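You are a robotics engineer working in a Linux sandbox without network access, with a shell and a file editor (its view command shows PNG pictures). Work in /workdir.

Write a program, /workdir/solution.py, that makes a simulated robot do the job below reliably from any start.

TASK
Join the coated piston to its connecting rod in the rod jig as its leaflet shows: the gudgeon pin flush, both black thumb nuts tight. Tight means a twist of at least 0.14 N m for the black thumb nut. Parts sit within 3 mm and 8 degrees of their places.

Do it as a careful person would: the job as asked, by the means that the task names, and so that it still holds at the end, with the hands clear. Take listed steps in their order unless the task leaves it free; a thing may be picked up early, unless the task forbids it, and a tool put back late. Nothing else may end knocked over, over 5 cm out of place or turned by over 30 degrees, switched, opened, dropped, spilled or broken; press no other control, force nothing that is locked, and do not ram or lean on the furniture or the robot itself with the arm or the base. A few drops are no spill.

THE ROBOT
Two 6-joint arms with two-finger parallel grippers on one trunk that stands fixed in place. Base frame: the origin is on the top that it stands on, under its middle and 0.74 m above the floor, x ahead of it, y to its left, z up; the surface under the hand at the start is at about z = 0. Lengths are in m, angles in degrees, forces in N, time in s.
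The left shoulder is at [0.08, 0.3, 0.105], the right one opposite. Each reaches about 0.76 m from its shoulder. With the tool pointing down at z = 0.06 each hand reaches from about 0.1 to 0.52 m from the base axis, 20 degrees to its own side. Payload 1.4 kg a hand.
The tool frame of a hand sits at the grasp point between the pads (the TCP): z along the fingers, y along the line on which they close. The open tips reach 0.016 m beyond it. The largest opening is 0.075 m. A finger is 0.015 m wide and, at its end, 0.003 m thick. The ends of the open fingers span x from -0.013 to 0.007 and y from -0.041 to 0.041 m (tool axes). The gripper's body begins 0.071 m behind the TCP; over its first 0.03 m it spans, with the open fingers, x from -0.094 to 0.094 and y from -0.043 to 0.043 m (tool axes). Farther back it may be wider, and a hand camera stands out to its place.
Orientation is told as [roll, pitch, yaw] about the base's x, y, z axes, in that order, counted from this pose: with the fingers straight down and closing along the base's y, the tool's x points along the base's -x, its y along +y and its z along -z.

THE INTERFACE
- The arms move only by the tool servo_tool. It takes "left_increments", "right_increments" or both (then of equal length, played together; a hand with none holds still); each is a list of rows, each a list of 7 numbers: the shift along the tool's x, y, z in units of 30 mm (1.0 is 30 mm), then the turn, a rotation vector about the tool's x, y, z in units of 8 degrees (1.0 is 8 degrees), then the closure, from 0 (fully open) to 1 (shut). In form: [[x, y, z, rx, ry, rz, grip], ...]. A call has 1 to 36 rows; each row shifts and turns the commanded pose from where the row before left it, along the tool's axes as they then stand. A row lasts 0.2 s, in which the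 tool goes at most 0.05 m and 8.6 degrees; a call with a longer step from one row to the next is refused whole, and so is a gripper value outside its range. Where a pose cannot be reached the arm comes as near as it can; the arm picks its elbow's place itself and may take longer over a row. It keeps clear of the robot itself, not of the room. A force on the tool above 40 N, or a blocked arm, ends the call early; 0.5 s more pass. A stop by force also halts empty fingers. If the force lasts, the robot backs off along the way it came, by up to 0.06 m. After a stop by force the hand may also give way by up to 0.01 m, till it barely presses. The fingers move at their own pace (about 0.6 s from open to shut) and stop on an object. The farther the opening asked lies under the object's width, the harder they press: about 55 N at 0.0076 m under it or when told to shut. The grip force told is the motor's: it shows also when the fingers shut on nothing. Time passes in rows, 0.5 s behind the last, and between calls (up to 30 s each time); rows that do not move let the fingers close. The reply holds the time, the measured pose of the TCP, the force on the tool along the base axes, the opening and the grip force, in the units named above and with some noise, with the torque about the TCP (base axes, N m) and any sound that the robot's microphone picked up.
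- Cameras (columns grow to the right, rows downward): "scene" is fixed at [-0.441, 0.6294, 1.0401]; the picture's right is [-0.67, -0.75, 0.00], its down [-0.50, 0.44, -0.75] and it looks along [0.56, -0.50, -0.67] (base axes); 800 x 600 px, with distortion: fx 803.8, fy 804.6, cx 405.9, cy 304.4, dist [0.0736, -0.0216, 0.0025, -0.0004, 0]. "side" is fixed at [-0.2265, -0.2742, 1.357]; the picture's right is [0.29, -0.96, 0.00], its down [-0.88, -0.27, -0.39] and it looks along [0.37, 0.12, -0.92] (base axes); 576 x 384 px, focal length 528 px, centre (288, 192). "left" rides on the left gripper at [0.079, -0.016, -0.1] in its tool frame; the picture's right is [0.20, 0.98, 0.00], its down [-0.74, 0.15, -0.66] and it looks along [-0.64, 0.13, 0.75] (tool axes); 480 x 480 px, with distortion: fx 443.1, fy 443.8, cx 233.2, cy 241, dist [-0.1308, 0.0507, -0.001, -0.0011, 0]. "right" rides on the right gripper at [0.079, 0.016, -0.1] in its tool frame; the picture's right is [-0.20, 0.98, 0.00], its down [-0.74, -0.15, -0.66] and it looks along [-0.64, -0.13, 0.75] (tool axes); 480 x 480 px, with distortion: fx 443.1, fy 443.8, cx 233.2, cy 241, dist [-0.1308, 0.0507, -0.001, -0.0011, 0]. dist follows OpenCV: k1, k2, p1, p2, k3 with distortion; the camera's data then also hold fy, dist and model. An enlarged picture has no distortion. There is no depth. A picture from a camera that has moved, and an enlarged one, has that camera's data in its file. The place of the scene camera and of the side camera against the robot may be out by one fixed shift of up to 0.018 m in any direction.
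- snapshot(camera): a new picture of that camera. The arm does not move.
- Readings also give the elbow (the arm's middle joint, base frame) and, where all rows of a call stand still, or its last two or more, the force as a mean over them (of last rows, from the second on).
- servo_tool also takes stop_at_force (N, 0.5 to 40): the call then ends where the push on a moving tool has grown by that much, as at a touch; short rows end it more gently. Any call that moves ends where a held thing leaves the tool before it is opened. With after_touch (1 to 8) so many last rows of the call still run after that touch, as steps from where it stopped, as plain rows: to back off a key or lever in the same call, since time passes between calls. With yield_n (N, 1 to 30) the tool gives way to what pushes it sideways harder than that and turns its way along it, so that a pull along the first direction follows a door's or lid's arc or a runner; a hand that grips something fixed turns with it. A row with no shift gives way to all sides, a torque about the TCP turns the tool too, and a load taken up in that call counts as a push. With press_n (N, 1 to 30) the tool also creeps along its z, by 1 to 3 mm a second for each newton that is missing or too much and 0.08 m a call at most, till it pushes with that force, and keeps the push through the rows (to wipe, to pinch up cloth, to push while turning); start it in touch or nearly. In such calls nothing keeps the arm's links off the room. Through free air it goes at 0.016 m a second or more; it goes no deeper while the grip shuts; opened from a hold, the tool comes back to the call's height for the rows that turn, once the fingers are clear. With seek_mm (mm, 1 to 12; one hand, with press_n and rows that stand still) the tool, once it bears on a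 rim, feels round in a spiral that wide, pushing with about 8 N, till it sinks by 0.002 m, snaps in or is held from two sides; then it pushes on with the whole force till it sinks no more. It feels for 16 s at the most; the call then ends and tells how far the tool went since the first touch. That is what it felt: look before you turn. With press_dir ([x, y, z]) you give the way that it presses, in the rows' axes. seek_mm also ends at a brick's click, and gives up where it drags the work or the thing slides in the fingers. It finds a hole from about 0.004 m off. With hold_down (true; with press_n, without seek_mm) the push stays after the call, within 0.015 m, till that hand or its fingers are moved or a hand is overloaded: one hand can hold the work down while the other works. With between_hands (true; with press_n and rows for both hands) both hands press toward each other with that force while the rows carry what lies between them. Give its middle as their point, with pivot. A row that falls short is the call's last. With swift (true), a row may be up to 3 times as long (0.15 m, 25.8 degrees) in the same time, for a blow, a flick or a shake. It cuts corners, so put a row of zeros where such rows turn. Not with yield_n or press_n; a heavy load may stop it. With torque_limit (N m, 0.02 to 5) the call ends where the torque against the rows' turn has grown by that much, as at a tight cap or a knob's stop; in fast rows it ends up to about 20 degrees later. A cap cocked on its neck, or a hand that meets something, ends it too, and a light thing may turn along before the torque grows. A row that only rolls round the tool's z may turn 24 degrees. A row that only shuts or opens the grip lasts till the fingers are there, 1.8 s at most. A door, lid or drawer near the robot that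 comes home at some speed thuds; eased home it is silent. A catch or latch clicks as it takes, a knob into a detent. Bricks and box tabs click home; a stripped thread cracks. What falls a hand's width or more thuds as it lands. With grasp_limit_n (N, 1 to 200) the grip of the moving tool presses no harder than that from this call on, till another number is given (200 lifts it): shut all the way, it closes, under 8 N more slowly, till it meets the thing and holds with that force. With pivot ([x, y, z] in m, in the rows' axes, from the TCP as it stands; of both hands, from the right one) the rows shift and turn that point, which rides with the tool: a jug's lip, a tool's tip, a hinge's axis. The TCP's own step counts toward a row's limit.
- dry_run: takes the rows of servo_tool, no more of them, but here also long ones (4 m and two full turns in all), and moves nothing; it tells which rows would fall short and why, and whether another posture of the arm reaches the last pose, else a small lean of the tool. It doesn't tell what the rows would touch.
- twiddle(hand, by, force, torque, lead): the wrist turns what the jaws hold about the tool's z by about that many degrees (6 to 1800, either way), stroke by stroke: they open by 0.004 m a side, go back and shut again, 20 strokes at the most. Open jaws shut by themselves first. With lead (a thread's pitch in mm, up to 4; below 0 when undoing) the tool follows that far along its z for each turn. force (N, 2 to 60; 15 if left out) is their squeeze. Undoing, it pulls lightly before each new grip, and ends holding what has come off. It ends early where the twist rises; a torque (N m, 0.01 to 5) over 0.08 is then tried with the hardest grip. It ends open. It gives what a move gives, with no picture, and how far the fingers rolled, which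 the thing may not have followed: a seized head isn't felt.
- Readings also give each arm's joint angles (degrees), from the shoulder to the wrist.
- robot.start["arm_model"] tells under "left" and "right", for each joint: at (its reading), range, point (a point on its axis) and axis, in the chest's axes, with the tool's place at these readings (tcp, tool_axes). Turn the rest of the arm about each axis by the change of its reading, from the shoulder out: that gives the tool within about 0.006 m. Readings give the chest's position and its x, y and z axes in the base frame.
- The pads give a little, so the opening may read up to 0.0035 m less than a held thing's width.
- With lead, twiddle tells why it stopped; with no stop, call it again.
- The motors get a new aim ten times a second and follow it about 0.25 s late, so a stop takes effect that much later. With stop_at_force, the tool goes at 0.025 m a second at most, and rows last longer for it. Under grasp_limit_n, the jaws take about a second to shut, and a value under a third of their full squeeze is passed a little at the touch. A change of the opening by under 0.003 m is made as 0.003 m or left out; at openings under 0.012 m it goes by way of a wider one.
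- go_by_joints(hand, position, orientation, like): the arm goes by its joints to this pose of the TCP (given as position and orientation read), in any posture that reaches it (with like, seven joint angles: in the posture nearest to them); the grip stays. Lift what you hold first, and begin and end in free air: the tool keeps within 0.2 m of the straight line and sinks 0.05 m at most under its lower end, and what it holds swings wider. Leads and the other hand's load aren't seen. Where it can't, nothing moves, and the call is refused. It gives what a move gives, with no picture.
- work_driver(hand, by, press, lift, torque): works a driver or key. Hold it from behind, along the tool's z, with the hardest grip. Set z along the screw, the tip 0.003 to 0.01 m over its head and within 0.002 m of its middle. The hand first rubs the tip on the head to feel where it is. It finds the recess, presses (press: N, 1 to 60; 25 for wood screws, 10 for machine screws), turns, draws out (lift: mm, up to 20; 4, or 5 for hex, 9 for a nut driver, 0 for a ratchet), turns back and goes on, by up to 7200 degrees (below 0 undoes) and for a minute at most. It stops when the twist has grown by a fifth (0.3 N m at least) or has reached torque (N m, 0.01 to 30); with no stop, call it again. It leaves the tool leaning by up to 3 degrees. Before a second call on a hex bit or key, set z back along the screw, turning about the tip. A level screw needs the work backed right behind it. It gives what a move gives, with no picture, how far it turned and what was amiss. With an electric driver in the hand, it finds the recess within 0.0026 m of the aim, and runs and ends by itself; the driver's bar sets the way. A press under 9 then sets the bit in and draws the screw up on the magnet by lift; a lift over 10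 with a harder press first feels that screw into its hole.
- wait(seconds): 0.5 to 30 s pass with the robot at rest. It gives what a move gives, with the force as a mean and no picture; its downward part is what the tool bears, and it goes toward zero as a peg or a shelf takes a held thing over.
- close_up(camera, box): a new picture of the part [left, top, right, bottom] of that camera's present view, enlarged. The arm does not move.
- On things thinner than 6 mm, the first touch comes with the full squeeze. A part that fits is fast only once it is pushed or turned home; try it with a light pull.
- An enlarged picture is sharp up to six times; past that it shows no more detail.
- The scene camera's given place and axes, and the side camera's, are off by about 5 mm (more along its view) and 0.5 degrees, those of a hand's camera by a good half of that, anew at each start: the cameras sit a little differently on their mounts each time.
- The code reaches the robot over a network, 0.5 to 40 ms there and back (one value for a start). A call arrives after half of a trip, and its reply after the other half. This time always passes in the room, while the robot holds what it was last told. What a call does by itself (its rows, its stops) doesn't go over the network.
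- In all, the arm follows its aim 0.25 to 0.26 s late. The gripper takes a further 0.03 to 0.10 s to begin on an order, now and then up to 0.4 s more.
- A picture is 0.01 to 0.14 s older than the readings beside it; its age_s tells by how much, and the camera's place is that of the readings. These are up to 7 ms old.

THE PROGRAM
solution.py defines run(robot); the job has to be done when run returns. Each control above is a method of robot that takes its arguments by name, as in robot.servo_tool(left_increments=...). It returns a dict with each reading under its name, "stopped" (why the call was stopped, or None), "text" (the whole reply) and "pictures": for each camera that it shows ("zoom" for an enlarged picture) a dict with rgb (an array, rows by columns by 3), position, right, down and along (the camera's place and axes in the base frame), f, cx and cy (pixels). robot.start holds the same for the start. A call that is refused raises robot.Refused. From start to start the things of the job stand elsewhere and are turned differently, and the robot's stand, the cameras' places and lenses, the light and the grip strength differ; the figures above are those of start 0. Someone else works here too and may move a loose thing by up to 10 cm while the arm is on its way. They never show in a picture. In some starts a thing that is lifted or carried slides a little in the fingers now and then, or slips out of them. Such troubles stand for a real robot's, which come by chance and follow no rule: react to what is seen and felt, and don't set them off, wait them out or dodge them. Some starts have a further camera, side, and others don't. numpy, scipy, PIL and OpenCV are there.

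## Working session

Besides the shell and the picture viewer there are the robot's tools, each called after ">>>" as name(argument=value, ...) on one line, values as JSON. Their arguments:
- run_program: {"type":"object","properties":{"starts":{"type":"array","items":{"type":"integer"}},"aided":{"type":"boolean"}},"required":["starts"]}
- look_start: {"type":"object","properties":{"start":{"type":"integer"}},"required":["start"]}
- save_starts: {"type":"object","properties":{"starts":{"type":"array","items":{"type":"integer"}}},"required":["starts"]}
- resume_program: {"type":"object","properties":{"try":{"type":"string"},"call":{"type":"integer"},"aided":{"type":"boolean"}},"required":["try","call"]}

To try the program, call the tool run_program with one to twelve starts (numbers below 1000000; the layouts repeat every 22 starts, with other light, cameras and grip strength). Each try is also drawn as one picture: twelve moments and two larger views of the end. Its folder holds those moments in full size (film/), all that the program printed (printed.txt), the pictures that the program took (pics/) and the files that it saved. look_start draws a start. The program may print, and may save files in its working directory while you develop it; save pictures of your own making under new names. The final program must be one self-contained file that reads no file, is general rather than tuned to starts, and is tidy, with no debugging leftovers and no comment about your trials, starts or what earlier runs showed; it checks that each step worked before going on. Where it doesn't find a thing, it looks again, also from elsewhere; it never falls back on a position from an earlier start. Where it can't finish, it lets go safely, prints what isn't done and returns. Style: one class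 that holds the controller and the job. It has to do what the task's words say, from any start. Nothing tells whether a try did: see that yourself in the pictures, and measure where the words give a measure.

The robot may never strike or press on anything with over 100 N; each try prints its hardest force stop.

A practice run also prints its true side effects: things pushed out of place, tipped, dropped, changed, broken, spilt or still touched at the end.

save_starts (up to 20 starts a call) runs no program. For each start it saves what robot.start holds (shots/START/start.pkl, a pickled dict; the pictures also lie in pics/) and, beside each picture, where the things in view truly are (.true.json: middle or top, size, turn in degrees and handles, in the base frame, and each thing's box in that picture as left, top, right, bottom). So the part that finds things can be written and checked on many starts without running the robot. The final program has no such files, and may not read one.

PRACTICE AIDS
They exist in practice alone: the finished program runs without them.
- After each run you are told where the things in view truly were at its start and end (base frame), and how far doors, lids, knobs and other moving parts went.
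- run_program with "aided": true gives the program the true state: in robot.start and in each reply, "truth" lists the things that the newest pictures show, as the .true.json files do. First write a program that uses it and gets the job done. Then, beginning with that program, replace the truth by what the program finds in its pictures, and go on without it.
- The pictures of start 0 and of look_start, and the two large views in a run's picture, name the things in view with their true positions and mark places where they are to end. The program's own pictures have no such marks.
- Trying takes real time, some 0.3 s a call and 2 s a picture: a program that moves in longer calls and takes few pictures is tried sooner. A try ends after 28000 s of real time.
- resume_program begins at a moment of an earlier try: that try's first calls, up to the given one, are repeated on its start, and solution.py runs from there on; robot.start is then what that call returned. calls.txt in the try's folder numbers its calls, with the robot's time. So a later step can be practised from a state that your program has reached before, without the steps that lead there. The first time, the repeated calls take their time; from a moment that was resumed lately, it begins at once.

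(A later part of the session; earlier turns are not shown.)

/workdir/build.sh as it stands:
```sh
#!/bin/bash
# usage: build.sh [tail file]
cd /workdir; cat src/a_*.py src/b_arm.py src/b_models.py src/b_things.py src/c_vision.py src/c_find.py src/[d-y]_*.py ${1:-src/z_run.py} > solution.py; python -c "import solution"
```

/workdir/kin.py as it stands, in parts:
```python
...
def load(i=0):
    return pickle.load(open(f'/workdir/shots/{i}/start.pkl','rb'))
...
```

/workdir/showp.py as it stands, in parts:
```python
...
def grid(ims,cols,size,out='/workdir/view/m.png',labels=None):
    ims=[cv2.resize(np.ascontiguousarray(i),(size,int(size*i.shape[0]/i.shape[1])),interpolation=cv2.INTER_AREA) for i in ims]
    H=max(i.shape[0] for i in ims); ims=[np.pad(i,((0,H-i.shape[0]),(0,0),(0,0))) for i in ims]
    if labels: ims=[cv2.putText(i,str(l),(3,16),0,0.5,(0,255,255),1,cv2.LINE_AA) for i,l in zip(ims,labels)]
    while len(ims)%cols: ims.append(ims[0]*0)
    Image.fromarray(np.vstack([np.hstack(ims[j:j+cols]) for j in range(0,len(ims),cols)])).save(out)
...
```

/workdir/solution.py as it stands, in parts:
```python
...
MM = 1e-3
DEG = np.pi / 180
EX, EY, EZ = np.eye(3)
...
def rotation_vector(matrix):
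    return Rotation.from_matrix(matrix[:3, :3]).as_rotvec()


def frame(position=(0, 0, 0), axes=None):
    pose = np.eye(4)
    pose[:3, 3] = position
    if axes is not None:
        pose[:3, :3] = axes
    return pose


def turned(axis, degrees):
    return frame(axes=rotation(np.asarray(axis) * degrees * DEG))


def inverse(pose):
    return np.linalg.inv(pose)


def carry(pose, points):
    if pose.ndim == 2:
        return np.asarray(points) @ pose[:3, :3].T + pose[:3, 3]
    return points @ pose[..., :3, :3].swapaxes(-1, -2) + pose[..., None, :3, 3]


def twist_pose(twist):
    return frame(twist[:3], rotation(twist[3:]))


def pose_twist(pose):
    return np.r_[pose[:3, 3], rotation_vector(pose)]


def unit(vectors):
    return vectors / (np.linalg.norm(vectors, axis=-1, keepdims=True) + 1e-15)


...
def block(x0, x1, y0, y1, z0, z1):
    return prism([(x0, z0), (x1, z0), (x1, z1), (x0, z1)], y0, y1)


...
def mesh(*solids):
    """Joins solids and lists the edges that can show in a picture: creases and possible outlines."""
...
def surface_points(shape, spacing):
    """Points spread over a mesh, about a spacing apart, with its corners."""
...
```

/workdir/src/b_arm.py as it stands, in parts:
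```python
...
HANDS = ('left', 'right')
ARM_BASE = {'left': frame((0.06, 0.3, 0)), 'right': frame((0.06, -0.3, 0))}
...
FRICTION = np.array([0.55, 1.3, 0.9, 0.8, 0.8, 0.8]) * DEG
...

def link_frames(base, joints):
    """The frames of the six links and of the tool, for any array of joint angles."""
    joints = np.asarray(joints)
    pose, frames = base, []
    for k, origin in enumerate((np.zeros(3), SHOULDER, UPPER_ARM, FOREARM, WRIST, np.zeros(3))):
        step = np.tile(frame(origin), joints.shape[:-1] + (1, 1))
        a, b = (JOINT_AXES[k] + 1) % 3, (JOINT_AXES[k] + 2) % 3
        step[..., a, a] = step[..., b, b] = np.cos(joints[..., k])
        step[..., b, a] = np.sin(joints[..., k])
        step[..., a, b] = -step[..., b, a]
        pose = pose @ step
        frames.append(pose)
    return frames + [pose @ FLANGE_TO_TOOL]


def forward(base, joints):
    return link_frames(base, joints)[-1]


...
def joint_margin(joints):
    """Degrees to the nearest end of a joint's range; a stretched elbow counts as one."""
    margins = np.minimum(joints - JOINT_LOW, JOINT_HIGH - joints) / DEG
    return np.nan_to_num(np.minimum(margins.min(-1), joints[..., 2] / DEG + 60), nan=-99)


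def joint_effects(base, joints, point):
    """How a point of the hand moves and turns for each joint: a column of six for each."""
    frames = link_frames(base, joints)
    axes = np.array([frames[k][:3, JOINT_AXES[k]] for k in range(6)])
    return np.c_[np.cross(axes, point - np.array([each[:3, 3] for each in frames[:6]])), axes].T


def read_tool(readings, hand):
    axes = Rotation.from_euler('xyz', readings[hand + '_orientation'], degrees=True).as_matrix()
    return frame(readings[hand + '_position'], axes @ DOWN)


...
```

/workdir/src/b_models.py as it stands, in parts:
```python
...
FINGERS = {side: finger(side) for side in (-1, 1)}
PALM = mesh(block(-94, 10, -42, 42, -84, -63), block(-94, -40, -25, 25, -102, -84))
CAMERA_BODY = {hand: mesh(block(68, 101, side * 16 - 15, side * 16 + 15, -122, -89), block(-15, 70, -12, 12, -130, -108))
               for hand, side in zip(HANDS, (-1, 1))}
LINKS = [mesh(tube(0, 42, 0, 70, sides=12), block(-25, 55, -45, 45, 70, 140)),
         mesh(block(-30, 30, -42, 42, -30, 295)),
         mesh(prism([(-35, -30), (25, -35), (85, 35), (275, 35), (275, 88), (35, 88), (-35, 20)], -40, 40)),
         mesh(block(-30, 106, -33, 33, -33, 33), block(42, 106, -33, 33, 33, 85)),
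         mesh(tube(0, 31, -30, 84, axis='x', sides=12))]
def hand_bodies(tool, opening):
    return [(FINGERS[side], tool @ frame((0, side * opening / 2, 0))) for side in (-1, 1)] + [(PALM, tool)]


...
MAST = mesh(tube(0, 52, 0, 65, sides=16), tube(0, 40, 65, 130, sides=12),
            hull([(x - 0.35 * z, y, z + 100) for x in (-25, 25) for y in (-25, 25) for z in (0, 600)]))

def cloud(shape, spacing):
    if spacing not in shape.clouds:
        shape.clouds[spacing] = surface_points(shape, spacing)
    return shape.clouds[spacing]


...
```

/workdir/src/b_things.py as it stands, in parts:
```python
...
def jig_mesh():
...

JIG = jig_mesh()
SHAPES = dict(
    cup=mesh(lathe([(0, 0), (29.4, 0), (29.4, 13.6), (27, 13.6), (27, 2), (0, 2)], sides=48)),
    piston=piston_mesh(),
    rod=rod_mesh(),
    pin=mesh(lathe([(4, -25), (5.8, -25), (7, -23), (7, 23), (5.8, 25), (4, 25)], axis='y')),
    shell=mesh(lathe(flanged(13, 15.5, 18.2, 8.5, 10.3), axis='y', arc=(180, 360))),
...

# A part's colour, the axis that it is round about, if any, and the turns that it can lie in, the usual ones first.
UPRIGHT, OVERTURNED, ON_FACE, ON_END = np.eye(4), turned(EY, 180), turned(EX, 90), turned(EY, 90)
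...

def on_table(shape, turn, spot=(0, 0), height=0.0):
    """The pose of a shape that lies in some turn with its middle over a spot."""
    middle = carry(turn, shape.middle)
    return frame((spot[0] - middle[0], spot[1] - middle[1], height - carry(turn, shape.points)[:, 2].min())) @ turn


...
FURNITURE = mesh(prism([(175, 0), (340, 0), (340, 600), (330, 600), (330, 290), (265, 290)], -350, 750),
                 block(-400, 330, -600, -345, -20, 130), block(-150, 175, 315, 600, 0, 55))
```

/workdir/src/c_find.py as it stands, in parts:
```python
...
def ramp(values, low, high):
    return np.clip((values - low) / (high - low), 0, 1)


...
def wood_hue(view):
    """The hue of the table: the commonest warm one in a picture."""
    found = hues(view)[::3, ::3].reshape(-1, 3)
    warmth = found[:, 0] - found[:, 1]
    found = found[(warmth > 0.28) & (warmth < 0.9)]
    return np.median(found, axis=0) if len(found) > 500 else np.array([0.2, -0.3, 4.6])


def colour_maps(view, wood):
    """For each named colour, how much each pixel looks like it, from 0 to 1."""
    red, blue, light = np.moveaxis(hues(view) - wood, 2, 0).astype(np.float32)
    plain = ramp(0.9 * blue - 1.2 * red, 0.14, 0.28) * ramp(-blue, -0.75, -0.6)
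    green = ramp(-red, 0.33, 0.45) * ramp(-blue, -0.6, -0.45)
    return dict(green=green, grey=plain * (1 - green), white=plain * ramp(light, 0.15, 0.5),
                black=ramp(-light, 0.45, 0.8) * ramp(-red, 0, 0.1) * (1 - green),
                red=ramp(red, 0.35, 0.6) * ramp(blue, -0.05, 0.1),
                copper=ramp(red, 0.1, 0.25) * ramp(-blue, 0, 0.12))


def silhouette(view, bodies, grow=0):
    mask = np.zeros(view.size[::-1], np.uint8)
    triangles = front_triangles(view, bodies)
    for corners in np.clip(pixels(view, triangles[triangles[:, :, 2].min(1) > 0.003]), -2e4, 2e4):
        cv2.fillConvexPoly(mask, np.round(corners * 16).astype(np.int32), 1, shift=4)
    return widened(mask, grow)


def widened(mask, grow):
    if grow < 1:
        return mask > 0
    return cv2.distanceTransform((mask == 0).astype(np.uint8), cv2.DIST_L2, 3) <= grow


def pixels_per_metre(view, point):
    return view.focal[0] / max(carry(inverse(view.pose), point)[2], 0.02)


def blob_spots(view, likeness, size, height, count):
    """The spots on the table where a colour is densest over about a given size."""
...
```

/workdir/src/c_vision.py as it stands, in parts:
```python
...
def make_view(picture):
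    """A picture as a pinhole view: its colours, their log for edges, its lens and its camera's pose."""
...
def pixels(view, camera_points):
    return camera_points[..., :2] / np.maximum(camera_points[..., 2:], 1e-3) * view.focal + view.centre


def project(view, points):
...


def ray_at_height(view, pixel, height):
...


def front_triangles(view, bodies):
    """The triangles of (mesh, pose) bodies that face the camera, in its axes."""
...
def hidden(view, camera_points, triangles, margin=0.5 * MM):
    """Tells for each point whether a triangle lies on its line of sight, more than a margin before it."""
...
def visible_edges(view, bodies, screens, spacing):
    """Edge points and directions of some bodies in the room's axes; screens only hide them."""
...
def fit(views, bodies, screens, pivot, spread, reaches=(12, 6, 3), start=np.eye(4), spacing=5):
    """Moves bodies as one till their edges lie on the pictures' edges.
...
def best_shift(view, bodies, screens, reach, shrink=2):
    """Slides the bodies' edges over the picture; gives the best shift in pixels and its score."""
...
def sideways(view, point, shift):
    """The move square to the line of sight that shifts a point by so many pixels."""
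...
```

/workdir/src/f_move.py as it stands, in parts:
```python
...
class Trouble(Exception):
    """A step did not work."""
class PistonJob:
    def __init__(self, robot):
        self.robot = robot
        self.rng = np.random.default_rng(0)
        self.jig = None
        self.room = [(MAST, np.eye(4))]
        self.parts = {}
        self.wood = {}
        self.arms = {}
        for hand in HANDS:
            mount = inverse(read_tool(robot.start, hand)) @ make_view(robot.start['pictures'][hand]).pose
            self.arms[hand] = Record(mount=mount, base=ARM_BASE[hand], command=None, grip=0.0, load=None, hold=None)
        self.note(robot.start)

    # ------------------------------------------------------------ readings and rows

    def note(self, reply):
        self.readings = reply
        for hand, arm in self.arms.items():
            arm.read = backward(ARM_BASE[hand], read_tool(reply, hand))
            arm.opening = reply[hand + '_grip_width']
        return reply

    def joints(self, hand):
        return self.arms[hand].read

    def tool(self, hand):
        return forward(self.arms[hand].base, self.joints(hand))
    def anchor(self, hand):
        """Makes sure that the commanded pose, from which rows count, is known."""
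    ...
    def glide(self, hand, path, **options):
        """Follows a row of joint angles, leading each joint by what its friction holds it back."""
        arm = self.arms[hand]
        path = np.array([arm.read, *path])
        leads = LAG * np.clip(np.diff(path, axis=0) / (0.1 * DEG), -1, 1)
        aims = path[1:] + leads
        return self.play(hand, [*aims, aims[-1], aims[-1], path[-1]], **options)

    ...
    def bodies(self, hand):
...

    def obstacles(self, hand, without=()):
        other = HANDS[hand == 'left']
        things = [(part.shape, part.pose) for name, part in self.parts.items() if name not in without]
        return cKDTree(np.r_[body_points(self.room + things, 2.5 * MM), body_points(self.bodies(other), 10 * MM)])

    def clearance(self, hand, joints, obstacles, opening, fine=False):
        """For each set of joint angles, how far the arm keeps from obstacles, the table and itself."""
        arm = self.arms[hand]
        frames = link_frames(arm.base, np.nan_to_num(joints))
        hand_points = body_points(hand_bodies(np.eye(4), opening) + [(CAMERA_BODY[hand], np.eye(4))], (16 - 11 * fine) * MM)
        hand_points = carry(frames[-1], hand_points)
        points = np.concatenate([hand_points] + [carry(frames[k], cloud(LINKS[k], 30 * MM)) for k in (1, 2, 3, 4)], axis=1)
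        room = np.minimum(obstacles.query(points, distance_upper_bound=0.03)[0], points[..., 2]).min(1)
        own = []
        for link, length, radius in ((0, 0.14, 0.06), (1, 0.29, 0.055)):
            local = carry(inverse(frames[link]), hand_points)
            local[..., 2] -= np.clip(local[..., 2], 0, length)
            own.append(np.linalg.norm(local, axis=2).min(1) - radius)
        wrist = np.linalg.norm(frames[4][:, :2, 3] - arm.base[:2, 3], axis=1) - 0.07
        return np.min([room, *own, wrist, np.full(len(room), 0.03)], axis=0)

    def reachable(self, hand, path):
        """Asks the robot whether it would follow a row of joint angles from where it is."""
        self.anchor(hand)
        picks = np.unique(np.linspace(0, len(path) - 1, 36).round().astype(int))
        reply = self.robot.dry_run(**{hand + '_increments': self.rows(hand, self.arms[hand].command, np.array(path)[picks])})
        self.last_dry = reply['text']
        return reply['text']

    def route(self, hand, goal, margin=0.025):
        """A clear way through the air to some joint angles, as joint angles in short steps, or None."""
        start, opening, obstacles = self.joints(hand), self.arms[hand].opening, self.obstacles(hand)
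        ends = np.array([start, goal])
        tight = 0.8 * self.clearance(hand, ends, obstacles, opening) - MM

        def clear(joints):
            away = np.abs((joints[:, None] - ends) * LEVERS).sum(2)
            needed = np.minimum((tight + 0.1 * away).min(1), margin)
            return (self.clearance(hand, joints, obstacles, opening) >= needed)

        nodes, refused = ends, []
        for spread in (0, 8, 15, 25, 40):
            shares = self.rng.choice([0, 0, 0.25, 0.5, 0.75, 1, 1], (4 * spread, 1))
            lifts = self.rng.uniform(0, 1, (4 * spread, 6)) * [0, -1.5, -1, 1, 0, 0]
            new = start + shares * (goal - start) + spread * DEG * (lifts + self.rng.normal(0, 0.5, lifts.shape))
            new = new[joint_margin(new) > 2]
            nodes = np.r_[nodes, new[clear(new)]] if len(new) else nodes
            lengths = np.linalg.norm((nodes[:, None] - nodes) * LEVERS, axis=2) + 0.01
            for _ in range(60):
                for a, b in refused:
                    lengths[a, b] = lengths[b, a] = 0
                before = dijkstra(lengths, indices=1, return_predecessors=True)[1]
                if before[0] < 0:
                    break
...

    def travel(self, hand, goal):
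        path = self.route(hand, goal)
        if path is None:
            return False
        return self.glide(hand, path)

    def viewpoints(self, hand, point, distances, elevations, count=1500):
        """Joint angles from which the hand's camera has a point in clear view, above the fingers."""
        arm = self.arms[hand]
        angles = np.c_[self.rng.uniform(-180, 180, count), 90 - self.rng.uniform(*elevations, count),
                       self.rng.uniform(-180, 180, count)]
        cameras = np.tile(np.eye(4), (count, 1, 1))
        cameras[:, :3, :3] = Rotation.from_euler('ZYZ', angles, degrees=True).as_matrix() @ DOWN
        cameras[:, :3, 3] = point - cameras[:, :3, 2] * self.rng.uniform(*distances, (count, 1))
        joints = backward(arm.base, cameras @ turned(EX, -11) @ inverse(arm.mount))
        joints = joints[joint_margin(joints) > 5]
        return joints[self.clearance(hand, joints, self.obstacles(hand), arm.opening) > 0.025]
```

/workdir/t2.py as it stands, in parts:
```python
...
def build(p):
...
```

View /workdir/view/m.png

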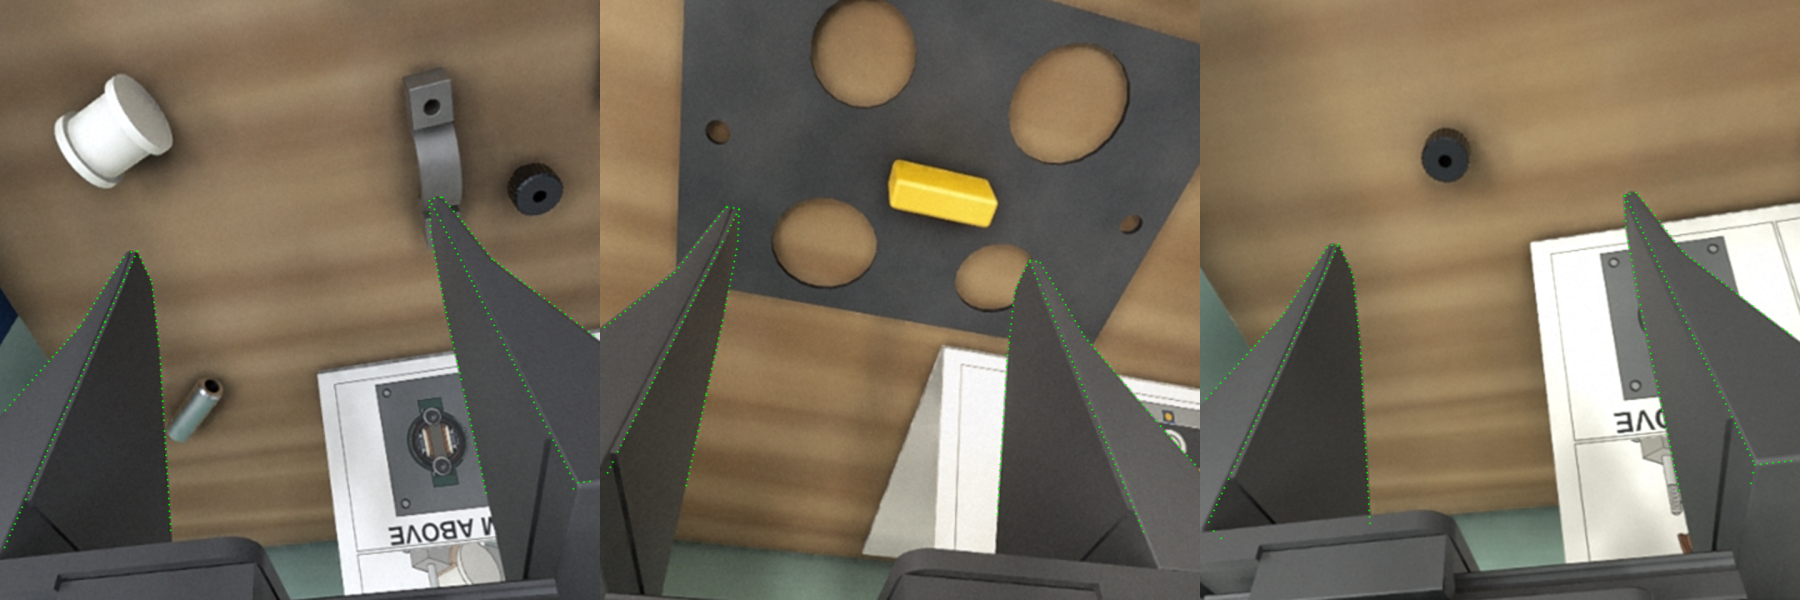

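```bash
cd /workdir; cat >> src/c_find.py <<'EOF'


# ---------------------------------------------------------------- finding things

def search(view, shape, poses, screens, spread, reach, keep=3):
    """Slides a shape over a picture in each of some poses and fits the likeliest; gives fits, best first."""
    slid = []
    for pose in poses:
        middle = carry(pose, shape.middle)
        scale = pixels_per_metre(view, middle)
        shrink = int(np.clip(shape.radius * scale / 30 + 0.7, 1, 4))
        shift, score = best_shift(view, [(shape, pose)], screens, min(reach * scale, 160), shrink)
        slid.append((score, sideways(view, middle, shift) @ pose, shrink))
    fits = []
    for _, pose, shrink in sorted(slid, key=lambda each: -each[0])[:keep]:
        reaches = (5 * shrink, 4 * shrink, 2 + shrink, 3)
        result = fit([view], [(shape, pose)], screens, frame(carry(pose, shape.middle)), spread, reaches, spacing=2 + shrink)
        result.pose = result.move @ pose
        fits.append(result)
    return sorted(fits, key=lambda each: -each.score)


def colour_match(view, likeness, shape, pose, known):
    """How well a shape covers a patch of its colour, with other colours round it, where nothing known lies."""
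    inside = silhouette(view, [(shape, pose)])
    around = widened(inside, 5 * MM * pixels_per_metre(view, carry(pose, shape.middle))) & ~widened(inside, 1.5)
    spots = project(view, carry(pose, shape.points))
    framed = ((spots > 0) & (spots < view.size)).all(1).mean()
    if not (inside & ~known).any():
        return 0.0
    seen = framed * (inside & ~known).sum() / inside.sum()
    return np.sqrt(seen) * (likeness[inside & ~known].mean() - likeness[around & ~known].sum() / (around.sum() + 1))


def lying_poses(kind, rests, spot, step=15):
    """The poses that a part can have at a spot of the table."""
    poses = []
    for rest in rests:
        upright = KINDS[kind].round is not None and abs(rest[2, :3] @ KINDS[kind].round) > 0.9
        alike = abs(rest[2, 2]) > 0.9
        for yaw in range(0, 1 if upright else 180 if alike else 360, step):
            poses.append(on_table(SHAPES[kind], turned(EZ, yaw) @ rest, spot))
    return poses


def lowered(view, shape, pose):
    """Slides a part along the line of sight till it touches the table."""
    ray = carry(pose, shape.middle) - view.pose[:3, 3]
    return frame(-ray / ray[2] * carry(pose, shape.points)[:, 2].min()) @ pose


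def part_candidates(view, kind, rests, area, known, taken):
    """Where a picture may show a part within an area, as (score, pose); known pixels show other things."""
    shape, likeness = SHAPES[kind], view.colours[KINDS[kind].colour]
    found = []
    for spot in blob_spots(view, likeness * (area & ~taken), shape.radius, shape.radius / 2, 4):
        for result in search(view, shape, lying_poses(kind, rests, spot), [], KINDS[kind].slack, shape.radius * 0.7, 2):
            match = colour_match(view, likeness * ~taken, shape, result.pose, known)
            found.append((result.score * max(match, 0), lowered(view, shape, result.pose)))
    return found
EOF
python - <<'EOF'
s=open('src/b_things.py').read()
i=s.index("# A part's colour"); k=s.index("def on_table")
s=s[:i]+'''UPRIGHT, OVERTURNED, ON_FACE = np.eye(4), turned(EY, 180), turned(EX, 90)
FLAT, LEANING = np.array([0.01, 0.01, 0.01, 0.03, 0.03, 0.2]), np.array([0.01, 0.01, 0.01, 0.2, 0.2, 0.2])

# A part's colour, the axis that it is round about, the turns that it usually and rarely lies in, and how flat.
KINDS = dict(
    cup=Record(colour='red', round=EZ, rests=[UPRIGHT], rare=[OVERTURNED], slack=FLAT),
    shell=Record(colour='copper', round=None, rests=[UPRIGHT, OVERTURNED], rare=[ON_FACE], slack=LEANING),
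    piston=Record(colour='dark', round=None, rests=[UPRIGHT], rare=[], slack=FLAT),
    rod=Record(colour='grey', round=None, rests=[ON_FACE], rare=[], slack=FLAT),
    spool=Record(colour='white', round=EY, rests=[UPRIGHT], rare=[ON_FACE], slack=LEANING),
    cap=Record(colour='grey', round=None, rests=[UPRIGHT], rare=[ON_FACE], slack=FLAT),
    pin=Record(colour='grey', round=EY, rests=[UPRIGHT], rare=[ON_FACE], slack=LEANING),
    nut=Record(colour='black', round=EZ, rests=[UPRIGHT], rare=[OVERTURNED, ON_FACE], slack=FLAT))
PARTS = ('cup', 'shell', 'shell', 'piston', 'rod', 'spool', 'cap', 'pin', 'nut', 'nut')


'''+s[k:]
s+='''WORK_AREA = mesh(block(-260, 195, -345, 320, 0, 40))
'''
open('src/b_things.py','w').write(s)
s=open('src/c_find.py').read()
s=s.replace("white=plain * ramp(light, 0.15, 0.5),","white=plain * ramp(light, 0.15, 0.5),\n                dark=plain * ramp(-light, -0.3, 0) * (1 - green),")
open('src/c_find.py','w').write(s)
s=open('src/f_move.py').read()
a=s.index("        self.jig = None"); b=s.index("    # ------------------------------------------------------------ readings")
s=s[:a]+'''        self.jig = None
        self.room = [(MAST, np.eye(4))]
        self.parts = []
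        self.wood = {}
        self.camera_fixes = {}
        self.arms = {hand: Record(errors=np.zeros(21), doubt=np.diag(ARM_DOUBT ** 2), base=ARM_BASE[hand], command=None,
                                  grip=0.0, load=None, hold=None, breaks=np.array([FRICTION, FRICTION]) * 1.1)
                     for hand in HANDS}
        self.note(robot.start)
        for hand, arm in self.arms.items():
            arm.sighted = arm.read
            arm.given_mount = arm.mount = self.find_mount(hand)

'''+s[b:]
s=s.replace('''        return self.arms[hand].read

''','''        return self.arms[hand].read + self.offsets(hand)

    def offsets(self, hand):
        return self.arms[hand].errors[OFFSETS] + self.arms[hand].errors[PLAY]

    def margin(self, hand, joints):
        return joint_margin(joints - self.offsets(hand))

''',1)
s=s.replace("        path = np.array([arm.read, *path])\n","        path = np.array([self.joints(hand), *path]) - self.offsets(hand)\n")
s=s.replace("things = [(part.shape, part.pose) for name, part in self.parts.items() if name not in without]","things = self.part_bodies(without)")
s=s.replace("    def obstacles(self, hand, without=()):","""    def part_bodies(self, without=None):
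        return [(part.shape, part.pose) for part in self.parts if part is not without and part.state != 'held']

    def obstacles(self, hand, without=None):""")
s=s.replace("[carry(frames[k], cloud(LINKS[k], 30 * MM)) for k in (1, 2, 3, 4)]","[carry(frames[k], LINK_POINTS[k]) for k in LINK_POINTS]")
s=s.replace("new[joint_margin(new) > 2]","new[self.margin(hand, new) > 2]").replace("joints[joint_margin(joints) > 5]","joints[self.margin(hand, joints) > 5]")
s=s.replace("def route(self, hand, goal, margin=0.025):","def route(self, hand, goal, margin):")
a=s.index("    def reachable"); b=s.index("    def route")
s=s[:a]+'''    def allowed(self, hand, path):
        """Asks the robot whether it would follow a row of joint angles from where it is."""
        self.anchor(hand)
        picks = np.unique(np.linspace(0, len(path) - 1, 36).round().astype(int))
        rows = self.rows(hand, self.arms[hand].command, np.array(path)[picks] - self.offsets(hand))
        text = self.robot.dry_run(**{hand + '_increments': rows})['text']
        if 'every row is in reach' not in text: print('DRY', text)
        return 'every row is in reach' in text

'''+s[b:]
a=s.index("    def travel"); b=s.index("    def viewpoints")
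s=s[:a]+'''    def travel(self, hand, goal):
        for margin in (0.025, 0.025, 0.015, 0.008):
            path = self.route(hand, goal, margin)
            if path is not None and self.glide(hand, path):
                return True
        return False

'''+s[b:]
open('src/f_move.py','w').write(s)
s=open('src/b_models.py').read()
s=s.replace("\n\ndef cloud(","LINK_POINTS = {k: surface_points(LINKS[k], 30 * MM) for k in (1, 2, 3, 4)}\nLINK_POINTS[1] = LINK_POINTS[1][LINK_POINTS[1][:, 2] > 0.06]\n\n\ndef cloud(",1)
open('src/b_models.py','w').write(s)
s=open('src/b_arm.py').read()
s=s.replace("\n\ndef link_frames","""
# What sightings teach about an arm: its joints' offsets and their play, its base's shift and its camera's mount.
OFFSETS, PLAY, SHIFT, MOUNT = slice(0, 6), slice(6, 12), slice(12, 15), slice(15, 21)
ARM_DOUBT = np.r_[np.array([2, 1, 1, 4, 1.5, 1.5]) * DEG, [0.25 * DEG] * 6, 0.02, 0.02, 0.001, [0.4 * MM] * 3, [0.3 * DEG] * 3]
PARKED = np.array([0, -15, -5, 80, 0, 0]) * DEG


def link_frames""",1)
open('src/b_arm.py','w').write(s)
EOF
cat > src/g_look.py <<'EOF'

    # ------------------------------------------------------------ looking

    def find_mount(self, hand):
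        """Where a hand's camera truly sits on the tool, from how it sees the fingers."""
        view, tool = make_view(self.robot.start['pictures'][hand]), read_tool(self.robot.start, hand)
        *fingers, palm = hand_bodies(tool, self.arms[hand].opening)
        spread = np.array([0.003, 0.003, 0.005, 0.002, 0.002, 0.002])
        fits = [fit([view], fingers, [palm], view.pose, spread, (22, 14, 8, 5, 3, 3),
                    view.pose @ frame((0, 0, depth)) @ inverse(view.pose), 4) for depth in (-0.004, 0, 0.004)]
        return inverse(max(fits, key=lambda each: each.score).move @ tool) @ view.pose

    def picture(self, camera, around=None, size=None):
        """A view from a camera, whole or enlarged to a size round a point."""
        if around is None:
            view = make_view(self.robot.snapshot(camera=camera)['pictures'][camera])
            self.wood.setdefault(camera, wood_hue(view))
        else:
            whole = self.lenses[camera]
            self.place_view(whole)
            half = np.clip(size * pixels_per_metre(whole, around) / 2, whole.size[0] / 12, whole.size[1] / 2 - 1)
            middle = np.clip(project(whole, around), half, whole.size - 1 - half)
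            box = np.r_[middle - half, middle + half].round().astype(int).tolist()
            view = make_view(self.robot.close_up(camera=camera, box=box)['pictures']['zoom'])
        view.camera, view.given = camera, view.pose
        if around is None:
            self.lenses[camera] = Record(**vars(view))
        self.place_view(view)
        return view

    def place_view(self, view):
        """Gives a new view its camera's true pose, as far as it is known, and what of the robot may hide things."""
        view.screens = [(MAST, np.eye(4))]
        for hand, arm in self.arms.items():
            view.screens += hand_bodies(self.tool(hand), arm.opening) if hand == view.camera else self.bodies(hand)
        if view.camera in HANDS:
            view.pose = self.tool(view.camera) @ self.arms[view.camera].mount
        else:
            view.pose = self.camera_fixes.get(view.camera, np.eye(4)) @ view.given

    def camera_effects(self, hand, point):
        """How things at a point seem to move and turn for each of the arm's errors."""
        arm, tool = self.arms[hand], self.tool(hand)
        joints = joint_effects(arm.base, self.joints(hand), point)
        axes = tool[:3, :3].T
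        mount = np.r_[np.c_[axes, 0 * axes], np.c_[np.cross(axes, point - tool[:3, 3]), axes]].T
        return -np.c_[joints, joints, np.eye(6, 3), mount]

    def loosen(self, hand):
        """Forgets what was learnt about the joints' play, as far as they have moved since."""
        arm = self.arms[hand]
        moved = np.abs(arm.read - arm.sighted)
        kept = np.ones(21)
        kept[PLAY] = np.exp(-(moved + 0.3 * moved.max()) / (6 * DEG) - 0.02)
        arm.errors = arm.errors * kept
        arm.doubt = arm.doubt * np.outer(kept, kept) + np.diag((1 - kept ** 2) * ARM_DOUBT ** 2)
        arm.sighted = arm.read

    def correct(self, hand, change):
        arm = self.arms[hand]
        arm.errors = arm.errors + change
        arm.base = frame(arm.errors[SHIFT]) @ ARM_BASE[hand]
        arm.mount = twist_pose(arm.errors[MOUNT]) @ arm.given_mount

    def sight(self, views, bodies, screens, slack, least):
        """Fits bodies to a hand's views and learns from it how the arm truly stands; gives the fit.

        The slack tells how far the bodies themselves may be off; the fit's move is left as their share."""
        hand = views[0].camera
        arm, pivot = self.arms[hand], frame(carry(bodies[0][1], bodies[0][0].middle))
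        effects = self.camera_effects(hand, pivot[:3, 3])
        prior = effects @ arm.doubt @ effects.T + np.diag(np.square(slack))
        result = fit(views, bodies, screens, pivot, prior, (12, 7, 4, 3), spacing=4)
        if result.score > least:
            gain = arm.doubt @ effects.T @ np.linalg.inv(prior)
            arm.doubt = arm.doubt - gain @ (prior - result.covariance) @ gain.T
            before = views[0].pose
            self.correct(hand, gain @ result.twist)
            for view in views:
                self.place_view(view)
            result.move = views[0].pose @ inverse(before) @ result.move
        return result

    def sight_jig(self, view):
        """Finds the jig in a hand's view, however far the arm may be off, and learns from it."""
        hand, middle = view.camera, carry(self.jig, JIG.middle)
        self.loosen(hand)
        self.place_view(view)
        arm, effects = self.arms[hand], self.camera_effects(hand, middle)
        prior = effects @ arm.doubt @ effects.T + np.diag(EXACT ** 2)
        spread = np.sqrt(np.diag(prior))
        if spread[:3].max() > 3 * MM:
            twists = self.rng.multivariate_normal(np.zeros(6), prior, 40)
            poses = [frame(middle) @ twist_pose(twist) @ frame(-middle) @ self.jig for twist in twists]
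            found = search(view, JIG, poses, self.part_bodies(), 2 * spread, 3 * spread[:3].max(), 6)[0]
            if found.score < JIG_SCORE:
                return False
            seen = inverse(view.pose) @ found.pose
            for _ in range(3):
                twist = pose_twist(frame(-middle) @ view.pose @ seen @ inverse(self.jig) @ frame(middle))
                self.correct(hand, arm.doubt @ effects.T @ np.linalg.solve(prior, twist))
                self.place_view(view)
        result = self.sight([view], [(JIG, self.jig)], self.part_bodies(), EXACT, JIG_SCORE)
        print('jig', hand, '%.2f' % result.score, result.count, result.twist * [1e3, 1e3, 1e3, 57, 57, 57], spread[:3] * 1e3)
        return result.score > JIG_SCORE

    def jig_in(self, view):
        """The pose of the jig in a view from afar, or None."""
        bench = silhouette(view, [(mesh(block(150, 480, -400, 150, 0, 100)), np.eye(4))]) & ~silhouette(view, view.screens)
        green = colour_maps(view, self.wood[view.camera])['green']
        poses = [frame(spot * [1, 1, 0]) @ turned(EZ, yaw)
                 for spot in blob_spots(view, green * bench, 0.05, 0.055, 4) for yaw in range(-30, 31, 10)]
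        fits = search(view, JIG, poses, [], FLAT, 0.05)
        if not fits or fits[0].score < JIG_SCORE or fits[0].count < 120:
            return None
        return frame(ray_at_height(view, project(view, fits[0].pose[:3, 3]), 0)) @ turned(EZ, rotation_vector(fits[0].pose)[2] / DEG)

    def find_jig(self):
        cameras = [camera for camera in self.robot.start['pictures'] if camera not in HANDS]
        for swing in (0, 35, -35):
            for hand, side in zip(HANDS, (1, -1)):
                self.travel(hand, PARKED + [side * swing * DEG, 0, 0, 0, 0, 0])
            for camera in cameras + ['right', 'left']:
                self.jig = self.jig_in(self.picture(camera))
                if self.jig is not None:
                    self.room += [(JIG, self.jig), (FURNITURE, self.jig)]
                    return
        raise Trouble('the jig was not found')

    def park(self, hand):
        return self.travel(hand, PARKED)

    def calibrate(self, hand, count=5):
        """Looks at the jig from postures as unlike each other as may be; gives the views."""
        options = self.viewpoints(hand, carry(self.jig, JIG.middle), (0.24, 0.4), (35, 90), 5000)
        tried, views = [], []
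        while len(views) < count and len(tried) < 3 * count and len(options):
            if views:
                choice = np.argmax(np.linalg.norm(options[:, None] - tried, axis=2).min(1))
            else:
                choice = np.argmin(np.linalg.norm(options - np.median(options, axis=0), axis=1))
            tried.append(options[choice])
            options = np.delete(options, choice, axis=0)
            if self.travel(hand, tried[-1]):
                view = self.picture(hand)
                if self.sight_jig(view):
                    views.append(view)
        if len(views) < 3:
            raise Trouble('the %s hand could not see the jig' % hand)
        return views

    def cells_shown(self, view, cells, screens):
        """Tells for each spot of the table whether a view shows it, and all round it, sharply enough."""
        points = (cells[:, None] + [[0.03, 0, 0.01], [-0.03, 0, 0.01], [0, 0.03, 0.01], [0, -0.03, 0.01]]).reshape(-1, 3)
        seen = carry(inverse(view.pose), points)
        spots = pixels(view, seen)
        shown = ((spots > 0) & (spots < view.size)).all(1) & (np.linalg.norm(seen, axis=1) < 0.5)
        shown &= unit(view.pose[:3, 3] - points)[:, 2] > 0.6
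        shown[shown] = ~hidden(view, seen[shown], front_triangles(view, screens))
        return shown.reshape(-1, 4).all(1)

    def scan(self, hand, cells):
        """Takes views from above till the hand has seen what it can of some spots; gives them and the unseen spots."""
        arm, views = self.arms[hand], []
        options = np.concatenate([self.viewpoints(hand, cell, (0.25, 0.42), (50, 90), 300)[:10]
                                  for cell in cells[::len(cells) // 25 + 1]] + [np.zeros((0, 6))])
        lens, shown = Record(**vars(self.lenses[hand])), []
        for tool in forward(arm.base, options):
            lens.pose = tool @ arm.mount
            shown.append(self.cells_shown(lens, cells, hand_bodies(tool, arm.opening) + [(POSTS, self.jig)]))
        unseen, shown = np.ones(len(cells), bool), np.reshape(shown, (-1, len(cells)))
        while (shown & unseen).any():
            choice = np.argmax((shown & unseen).sum(1))
            shown[choice] = False
            if self.travel(hand, options[choice]):
                views.append(self.picture(hand))
                self.sight_jig(views[-1])
                unseen &= ~self.cells_shown(views[-1], cells, views[-1].screens + [(POSTS, self.jig)])
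        return views, cells[unseen]

    def table_cells(self):
        cells = carry(self.jig, [(x, y, 0) for x in np.arange(-0.22, 0.18, 0.035) for y in np.arange(-0.31, 0.31, 0.035)])
        for centre in (ARM_BASE['left'], ARM_BASE['right'], np.eye(4)):
            cells = cells[np.linalg.norm(cells - centre[:3, 3], axis=1) > 0.1]
        return cells[cells[:, 0] > 0.06]

    def survey(self):
        self.find_jig()
        self.room.append((WORK_AREA, self.jig @ frame((0, 0, 0.005))))
        cells, views = self.table_cells(), []
        for hand in HANDS:
            for view in self.calibrate(hand):
                views.append(view)
                cells = cells[~self.cells_shown(view, cells, view.screens + [(POSTS, self.jig)])]
            own = cells[:, 1] > 0.05 if hand == 'left' else np.ones(len(cells), bool)
            more, unseen = self.scan(hand, cells[own])
            views, cells = views + more, np.r_[cells[~own], unseen]
            self.park(hand)
        self.room.pop()
        print(len(views), 'views;', len(cells), 'cells unseen')
        return views
EOF
python - <<'EOF'
s=open('src/b_things.py').read()
s=s.replace("JIG = jig_mesh()\n","JIG = jig_mesh()\nPOSTS = mesh(block(33, 50, -14, 14, 0, 107), block(-50, -33, -14, 14, 0, 107))\nJIG_SCORE = 0.46\n")
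s=s.replace("FLAT, LEANING =","EXACT = np.array([0.1 * MM] * 3 + [0.05 * DEG] * 3)\nFLAT, LEANING =")
open('src/b_things.py','w').write(s)
s=open('src/f_move.py').read()
s=s.replace("        self.camera_fixes = {}\n","        self.lenses = {}\n        self.camera_fixes = {}\n")
open('src/f_move.py','w').write(s)
EOF
cat > devlib.py <<'EOF'
import pickle,time,os,sys,traceback
np.set_printoptions(precision=2,suppress=True,linewidth=180)
def slim(v):
    d={k:x for k,x in vars(v).items() if k not in('tones','responses','screens','colours','rgb')}
    d['png']=cv2.imencode('.png',v.rgb)[1]; d['screens']=[(MESHID[id(m)],p) for m,p in v.screens if id(m) in MESHID]; return d
ALLMESH=[MAST,PALM,FINGERS[-1],FINGERS[1],*LINKS,*CAMERA_BODY.values(),JIG,*SHAPES.values()]
MESHID={id(m):i for i,m in enumerate(ALLMESH)}
def fat(d):
    v=Record(**d); v.rgb=cv2.imdecode(d['png'],1); v.tones=cv2.GaussianBlur(np.log(v.rgb.astype(np.float32)+25),(0,0),.8); v.responses={}; v.screens=[(ALLMESH[i],p) for i,p in d['screens']]; return v
EOF
cat devlib.py - > dev1.py <<'EOF'
def run(robot):
    j=PistonJob(robot); t=time.time(); V=j.survey()
    for h,a in j.arms.items(): print(h,a.errors[:6]/DEG,a.errors[SHIFT]*1e3,np.sqrt(np.diag(a.doubt))[:6]/DEG)
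    V+=[j.picture('scene')]
    pickle.dump(dict(views=[slim(v) for v in V],jig=j.jig,wood=j.wood),open('survey.pkl','wb')); print('cpu',time.process_time())
EOF
./build.sh dev1.py; echo "exec(open('/workdir/devlib.py').read()); np.set_printoptions(precision=3)" >> dv.py; python -c "import dv"
```

```text
(no output)
```

>>> run_program(starts=[3])

```text
start 3: the program ran to its end; ended at 160 s after 59 calls; force stops 0; side effects: none; picture: runs/011_start3/film.png
truly, at the start (base frame, m): 
truly, at the end (base frame, m): 
jig left 0.66 719 [ 0.03 -0.   -0.08 -0.02 -0.03 -0.  ] [29.8  29.74 16.35]
jig left 0.67 620 [ 0.29 -0.27 -0.24  0.07  0.02  0.01] [4.18 3.95 6.08]
jig left 0.73 822 [-0.01 -0.02  0.02  0.    0.   -0.02] [3.08 2.76 3.57]
jig left 0.62 567 [ 0.01 -0.03 -0.09  0.   -0.04 -0.  ] [3.45 2.14 3.84]
jig left 0.62 740 [-3.39 -4.68  6.4  -0.19 -0.16 -0.88] [2.29 2.5  2.87]
jig left 0.63 180 [-0.05  0.07 -0.01  0.01 -0.02 -0.04] [3.32 2.42 3.45]
jig left 0.55 127 [-0.54 -0.39  0.13 -0.06  0.06 -0.04] [2.63 2.88 3.82]
jig right 0.65 633 [ 0.07  0.01 -0.13  0.01 -0.   -0.02] [31.94 25.87 12.5 ]
jig right 0.67 762 [-0.    0.02  0.05  0.02 -0.   -0.03] [3.93 4.   3.75]
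jig right 0.65 825 [-0.    0.05 -0.05  0.05 -0.01 -0.03] [3.17 2.43 2.49]
jig right 0.61 766 [-0.03 -1.8  -3.59 -0.38  0.19 -0.11] [1.99 2.07 2.67]
jig right 0.61 714 [ 0.5  -0.36  1.43 -0.09  0.05  0.16] [1.53 2.57 2.04]
jig right 0.53 93 [ 0.13 -2.26 -1.58 -0.25  0.15 -0.21] [2.52 2.25 2.17]
jig right 0.62 164 [-1.33 -0.05 -1.02  0.01  0.28 -0.01] [2.22 2.5  2.17]
jig right 0.58 116 [ 0.75  2.08  1.26  0.23 -0.2   0.09] [1.79 2.78 2.3 ]
jig right 0.77 93 [ 0.95 -0.76  0.21 -0.04 -0.11 -0.18] [2.49 1.96 1.96]
jig right 0.00 0 [0. 0. 0. 0. 0. 0.] [1.75 2.63 2.02]
jig right 0.00 0 [0. 0. 0. 0. 0. 0.] [2.44 1.62 1.98]
jig right 0.00 0 [0. 0. 0. 0. 0. 0.] [2.66 1.86 2.4 ]
22 views; 5 cells unseen
left [ 0.71  0.65 -0.65 -2.28  0.19  0.1 ] [-36.51  -8.79   3.51] [0.22 0.27 0.38 0.29 0.15 0.33]
right [ 0.57 -0.18 -0.54  2.58 -0.61 -0.94] [-7.73 -7.63 -0.16] [0.19 0.18 0.27 0.24 0.12 0.32]
cpu 6.048294077
```

```bash
cd /workdir; sed -i "s/^        print('jig', hand.*/        if result.score < 0.52 and result.count > 150: print('jig', hand, '%.2f' % result.score, result.count)/" src/g_look.py; sed -i '/np.sqrt(np.diag(a.doubt))/d' dev1.py; ./build.sh dev1.py
```

```text
(no output)
```

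>>> run_program(starts=[0,2,5,8,9,12,13,14,16,17,18,19])

```text
start 0: the program ran to its end; ended at 176 s after 64 calls; force stops 0; side effects: none; picture: runs/012_start0/film.png
truly, at the start (base frame, m): 
truly, at the end (base frame, m): 
24 views; 3 cells unseen
cpu 7.384787944

start 2: the program ran to its end; ended at 197 s after 61 calls; force stops 0; side effects: none; picture: runs/012_start2/film.png
truly, at the start (base frame, m): 
truly, at the end (base frame, m): 
jig right 0.38 871
22 views; 3 cells unseen
cpu 19.11118705

start 5: the program ran to its end; ended at 178 s after 62 calls; force stops 0; side effects: none; picture: runs/012_start5/film.png
truly, at the start (base frame, m): 
truly, at the end (base frame, m): 
jig right 0.46 340
24 views; 3 cells unseen
cpu 11.344601815

start 8: the program ran to its end; ended at 140 s after 55 calls; force stops 0; side effects: none; picture: runs/012_start8/film.png
truly, at the start (base frame, m): 
truly, at the end (base frame, m): 
21 views; 3 cells unseen
cpu 7.426279725

start 9: the program ran to its end; ended at 199 s after 63 calls; force stops 0; side effects: none; picture: runs/012_start9/film.png
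truly, at the start (base frame, m): 
truly, at the end (base frame, m): 
jig left 0.40 164
22 views; 3 cells unseen
cpu 11.180925075

start 12: the program ran to its end; ended at 198 s after 67 calls; force stops 0; side effects: none; picture: runs/012_start12/film.png
truly, at the start (base frame, m): 
truly, at the end (base frame, m): 
25 views; 5 cells unseen
cpu 20.061797135

start 13: the program ran to its end; ended at 167 s after 58 calls; force stops 0; side effects: none; picture: runs/012_start13/film.png
truly, at the start (base frame, m): 
truly, at the end (base frame, m): 
jig right 0.49 163
21 views; 3 cells unseen
cpu 8.913138421

start 14: the program ran to its end; ended at 167 s after 65 calls; force stops 0; side effects: none; picture: runs/012_start14/film.png
truly, at the start (base frame, m): 
truly, at the end (base frame, m): 
jig right 0.33 154
25 views; 3 cells unseen
cpu 7.256196992

start 16: the program ran to its end; ended at 153 s after 57 calls; force stops 0; side effects: none; picture: runs/012_start16/film.png
truly, at the start (base frame, m): 
truly, at the end (base frame, m): 
jig right 0.52 314
23 views; 3 cells unseen
cpu 8.352985895

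start 17: the program ran to its end; ended at 135 s after 51 calls; force stops 0; side effects: none; picture: runs/012_start17/film.png
truly, at the start (base frame, m): 
truly, at the end (base frame, m): 
jig right 0.38 244
20 views; 3 cells unseen
cpu 7.117838559

start 18: the program ran to its end; ended at 183 s after 59 calls; force stops 0; side effects: none; picture: runs/012_start18/film.png
truly, at the start (base frame, m): 
truly, at the end (base frame, m): 
21 views; 4 cells unseen
cpu 9.814490594

start 19: the program ran to its end; ended at 179 s after 65 calls; force stops 0; side effects: none; picture: runs/012_start19/film.png
truly, at the start (base frame, m): 
truly, at the end (base frame, m): 
jig right 0.39 758
jig right 0.43 194
24 views; 4 cells unseen
cpu 12.072331207
```

```bash
cd /workdir
cat > src/h_parts.py <<'EOF'

    # ------------------------------------------------------------ finding the parts

    def prepare(self, view):
        """Adds to a view its colours, the part of it that shows the work area, and what hides things there."""
        view.colours = colour_maps(view, self.wood[view.camera])
        view.area = silhouette(view, [(WORK_AREA, self.jig)])
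        view.covered = silhouette(view, view.screens + [(POSTS, self.jig), (FURNITURE, self.jig)], 4)
        plate = silhouette(view, [(JIG, self.jig)], 2)
        view.plate = plate & ~view.covered
        view.screens = view.screens + [(POSTS, self.jig)]

    def best_find(self, views, kind, rests):
        """The likeliest pose of one more part of a kind in some views, as (score, pose)."""
        found = [(0, None)]
        for view in views:
            taken = view.covered | silhouette(view, self.part_bodies(), 3)
            if KINDS[kind].colour in ('grey', 'dark'):
                taken = taken | view.plate
            found += part_candidates(view, kind, rests, view.area, taken, taken)
        found = [(score, pose) for score, pose in found if pose is None or self.may_lie(kind, pose)]
        self.debug = sorted(found, key=lambda each: -each[0])
        return max(found, key=lambda each: each[0])

    def may_lie(self, kind, pose):
        middle = carry(pose, SHAPES[kind].middle)
        x, y, _ = carry(inverse(self.jig), middle)
        apart = all(np.linalg.norm(carry(other, shape.middle) - middle) > 0.016 for shape, other in self.part_bodies())
        return apart and -0.28 < x < 0.2 and -0.35 < y < 0.32

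    def find_parts(self, views):
        for view in views:
            self.prepare(view)
        for kind in PARTS:
            score, pose = self.best_find(views, kind, KINDS[kind].rests)
            if pose is not None:
                self.parts.append(Record(kind=kind, shape=SHAPES[kind], pose=pose, state='loose', score=score, debug=self.debug))
EOF
./build.sh dev1.py
cat > t15.py <<'EOF'
import sys,glob; from solution import *; from showp import grid
def overlay(view,bodies,scale=2,col=(0,255,0),img=None,spacing=3):
    if img is None: img=cv2.resize(view.rgb,None,fx=scale,fy=scale,interpolation=cv2.INTER_CUBIC)
    P,A=visible_edges(view,bodies,[],spacing)
    for u,v in (project(view,P)+0.5)*scale-0.5: cv2.circle(img,(int(u*16),int(v*16)),12,col,-1,cv2.LINE_AA,4)
    return img
ims=[]
for n in sys.argv[1:]:
    D=pickle.load(open(sorted(glob.glob(f'runs/01[12]_start{n}/survey.pkl'))[-1],'rb'))
    class R: start=pickle.load(open(f'shots/{n}/start.pkl','rb'))
    j=PistonJob(R); j.jig=D['jig']; j.wood=D['wood']; V=[fat(d) for d in D['views']]; t=time.time(); j.find_parts(V[:-1]); line=''
    for p in j.parts:
        m=carry(p.pose,p.shape.middle); others=[carry(o.pose,o.shape.middle) for o in j.parts if o.kind==p.kind]
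        ds=[min(np.linalg.norm(carry(T,p.shape.middle)-o) for o in others) for s,T in p.debug if T is not None]
        wrong=max([s for (s,T),d in zip(p.debug,ds) if d>.015]+[0]); line+=' %s %.2f/%.2f'%(p.kind[:3],p.score,wrong)
    print(n,line,'%.0fs'%(time.time()-t))
    v=V[-1]; v.screens=[]; T=j.jig_in(v); v.pose=j.jig@inverse(T)@v.pose
    im=overlay(v,j.part_bodies()); c=project(v,carry(j.jig,[-.03,0,0]))*2; x,y=np.clip(c-[450,330],0,[700,540]).astype(int); ims.append(im[y:y+660,x:x+900])
grid(ims,3,660)
EOF
python t15.py 0 2 3 5 8 9
```

```text
0  cup 0.65/0.16 she 0.60/0.06 she 0.59/0.08 pis 0.44/0.12 rod 0.53/0.13 spo 0.45/0.17 cap 0.53/0.16 pin 0.65/0.23 nut 0.37/0.15 nut 0.16/0.15 23s
2  cup 0.68/0.16 she 0.61/0.16 she 0.43/0.00 pis 0.54/0.13 rod 0.55/0.09 spo 0.56/0.20 cap 0.60/0.15 pin 0.26/0.22 nut 0.52/0.15 nut 0.31/0.15 23s
3  cup 0.71/0.11 she 0.56/0.07 she 0.53/0.07 pis 0.45/0.10 rod 0.56/0.11 spo 0.61/0.11 cap 0.46/0.28 pin 0.29/0.28 nut 0.41/0.09 nut 0.40/0.09 22s
5  cup 0.68/0.00 she 0.68/0.06 she 0.56/0.11 pis 0.43/0.15 rod 0.57/0.13 spo 0.56/0.12 cap 0.37/0.13 pin 0.48/0.44 nut 0.41/0.19 nut 0.36/0.19 26s
8  cup 0.65/0.15 she 0.64/0.06 she 0.60/0.04 pis 0.56/0.17 rod 0.58/0.15 spo 0.59/0.15 cap 0.50/0.18 pin 0.48/0.40 nut 0.49/0.10 nut 0.10/0.10 24sTraceback (most recent call last):
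    m, n = a.shape[-2:]
    ^^^^
ValueError: not enough values to unpack (expected 2, got 0)

During handling of the above exception, another exception occurred:

Traceback (most recent call last):
  File "/workdir/t15.py", line 17, in <module>
    v=V[-1]; v.screens=[]; T=j.jig_in(v); v.pose=j.jig@inverse(T)@v.pose
                                                       ~~~~~~~^^^
  File "/workdir/solution.py", line 39, in inverse
    return np.linalg.inv(pose)
           ~~~~~~~~~~~~~^^^^^^
numpy.linalg.LinAlgError: 0-dimensional array given. Array must be at least two-dimensional
```

View /workdir/view/m.png

```text
The path /workdir/view/m.png does not exist. Please provide a valid path.
```

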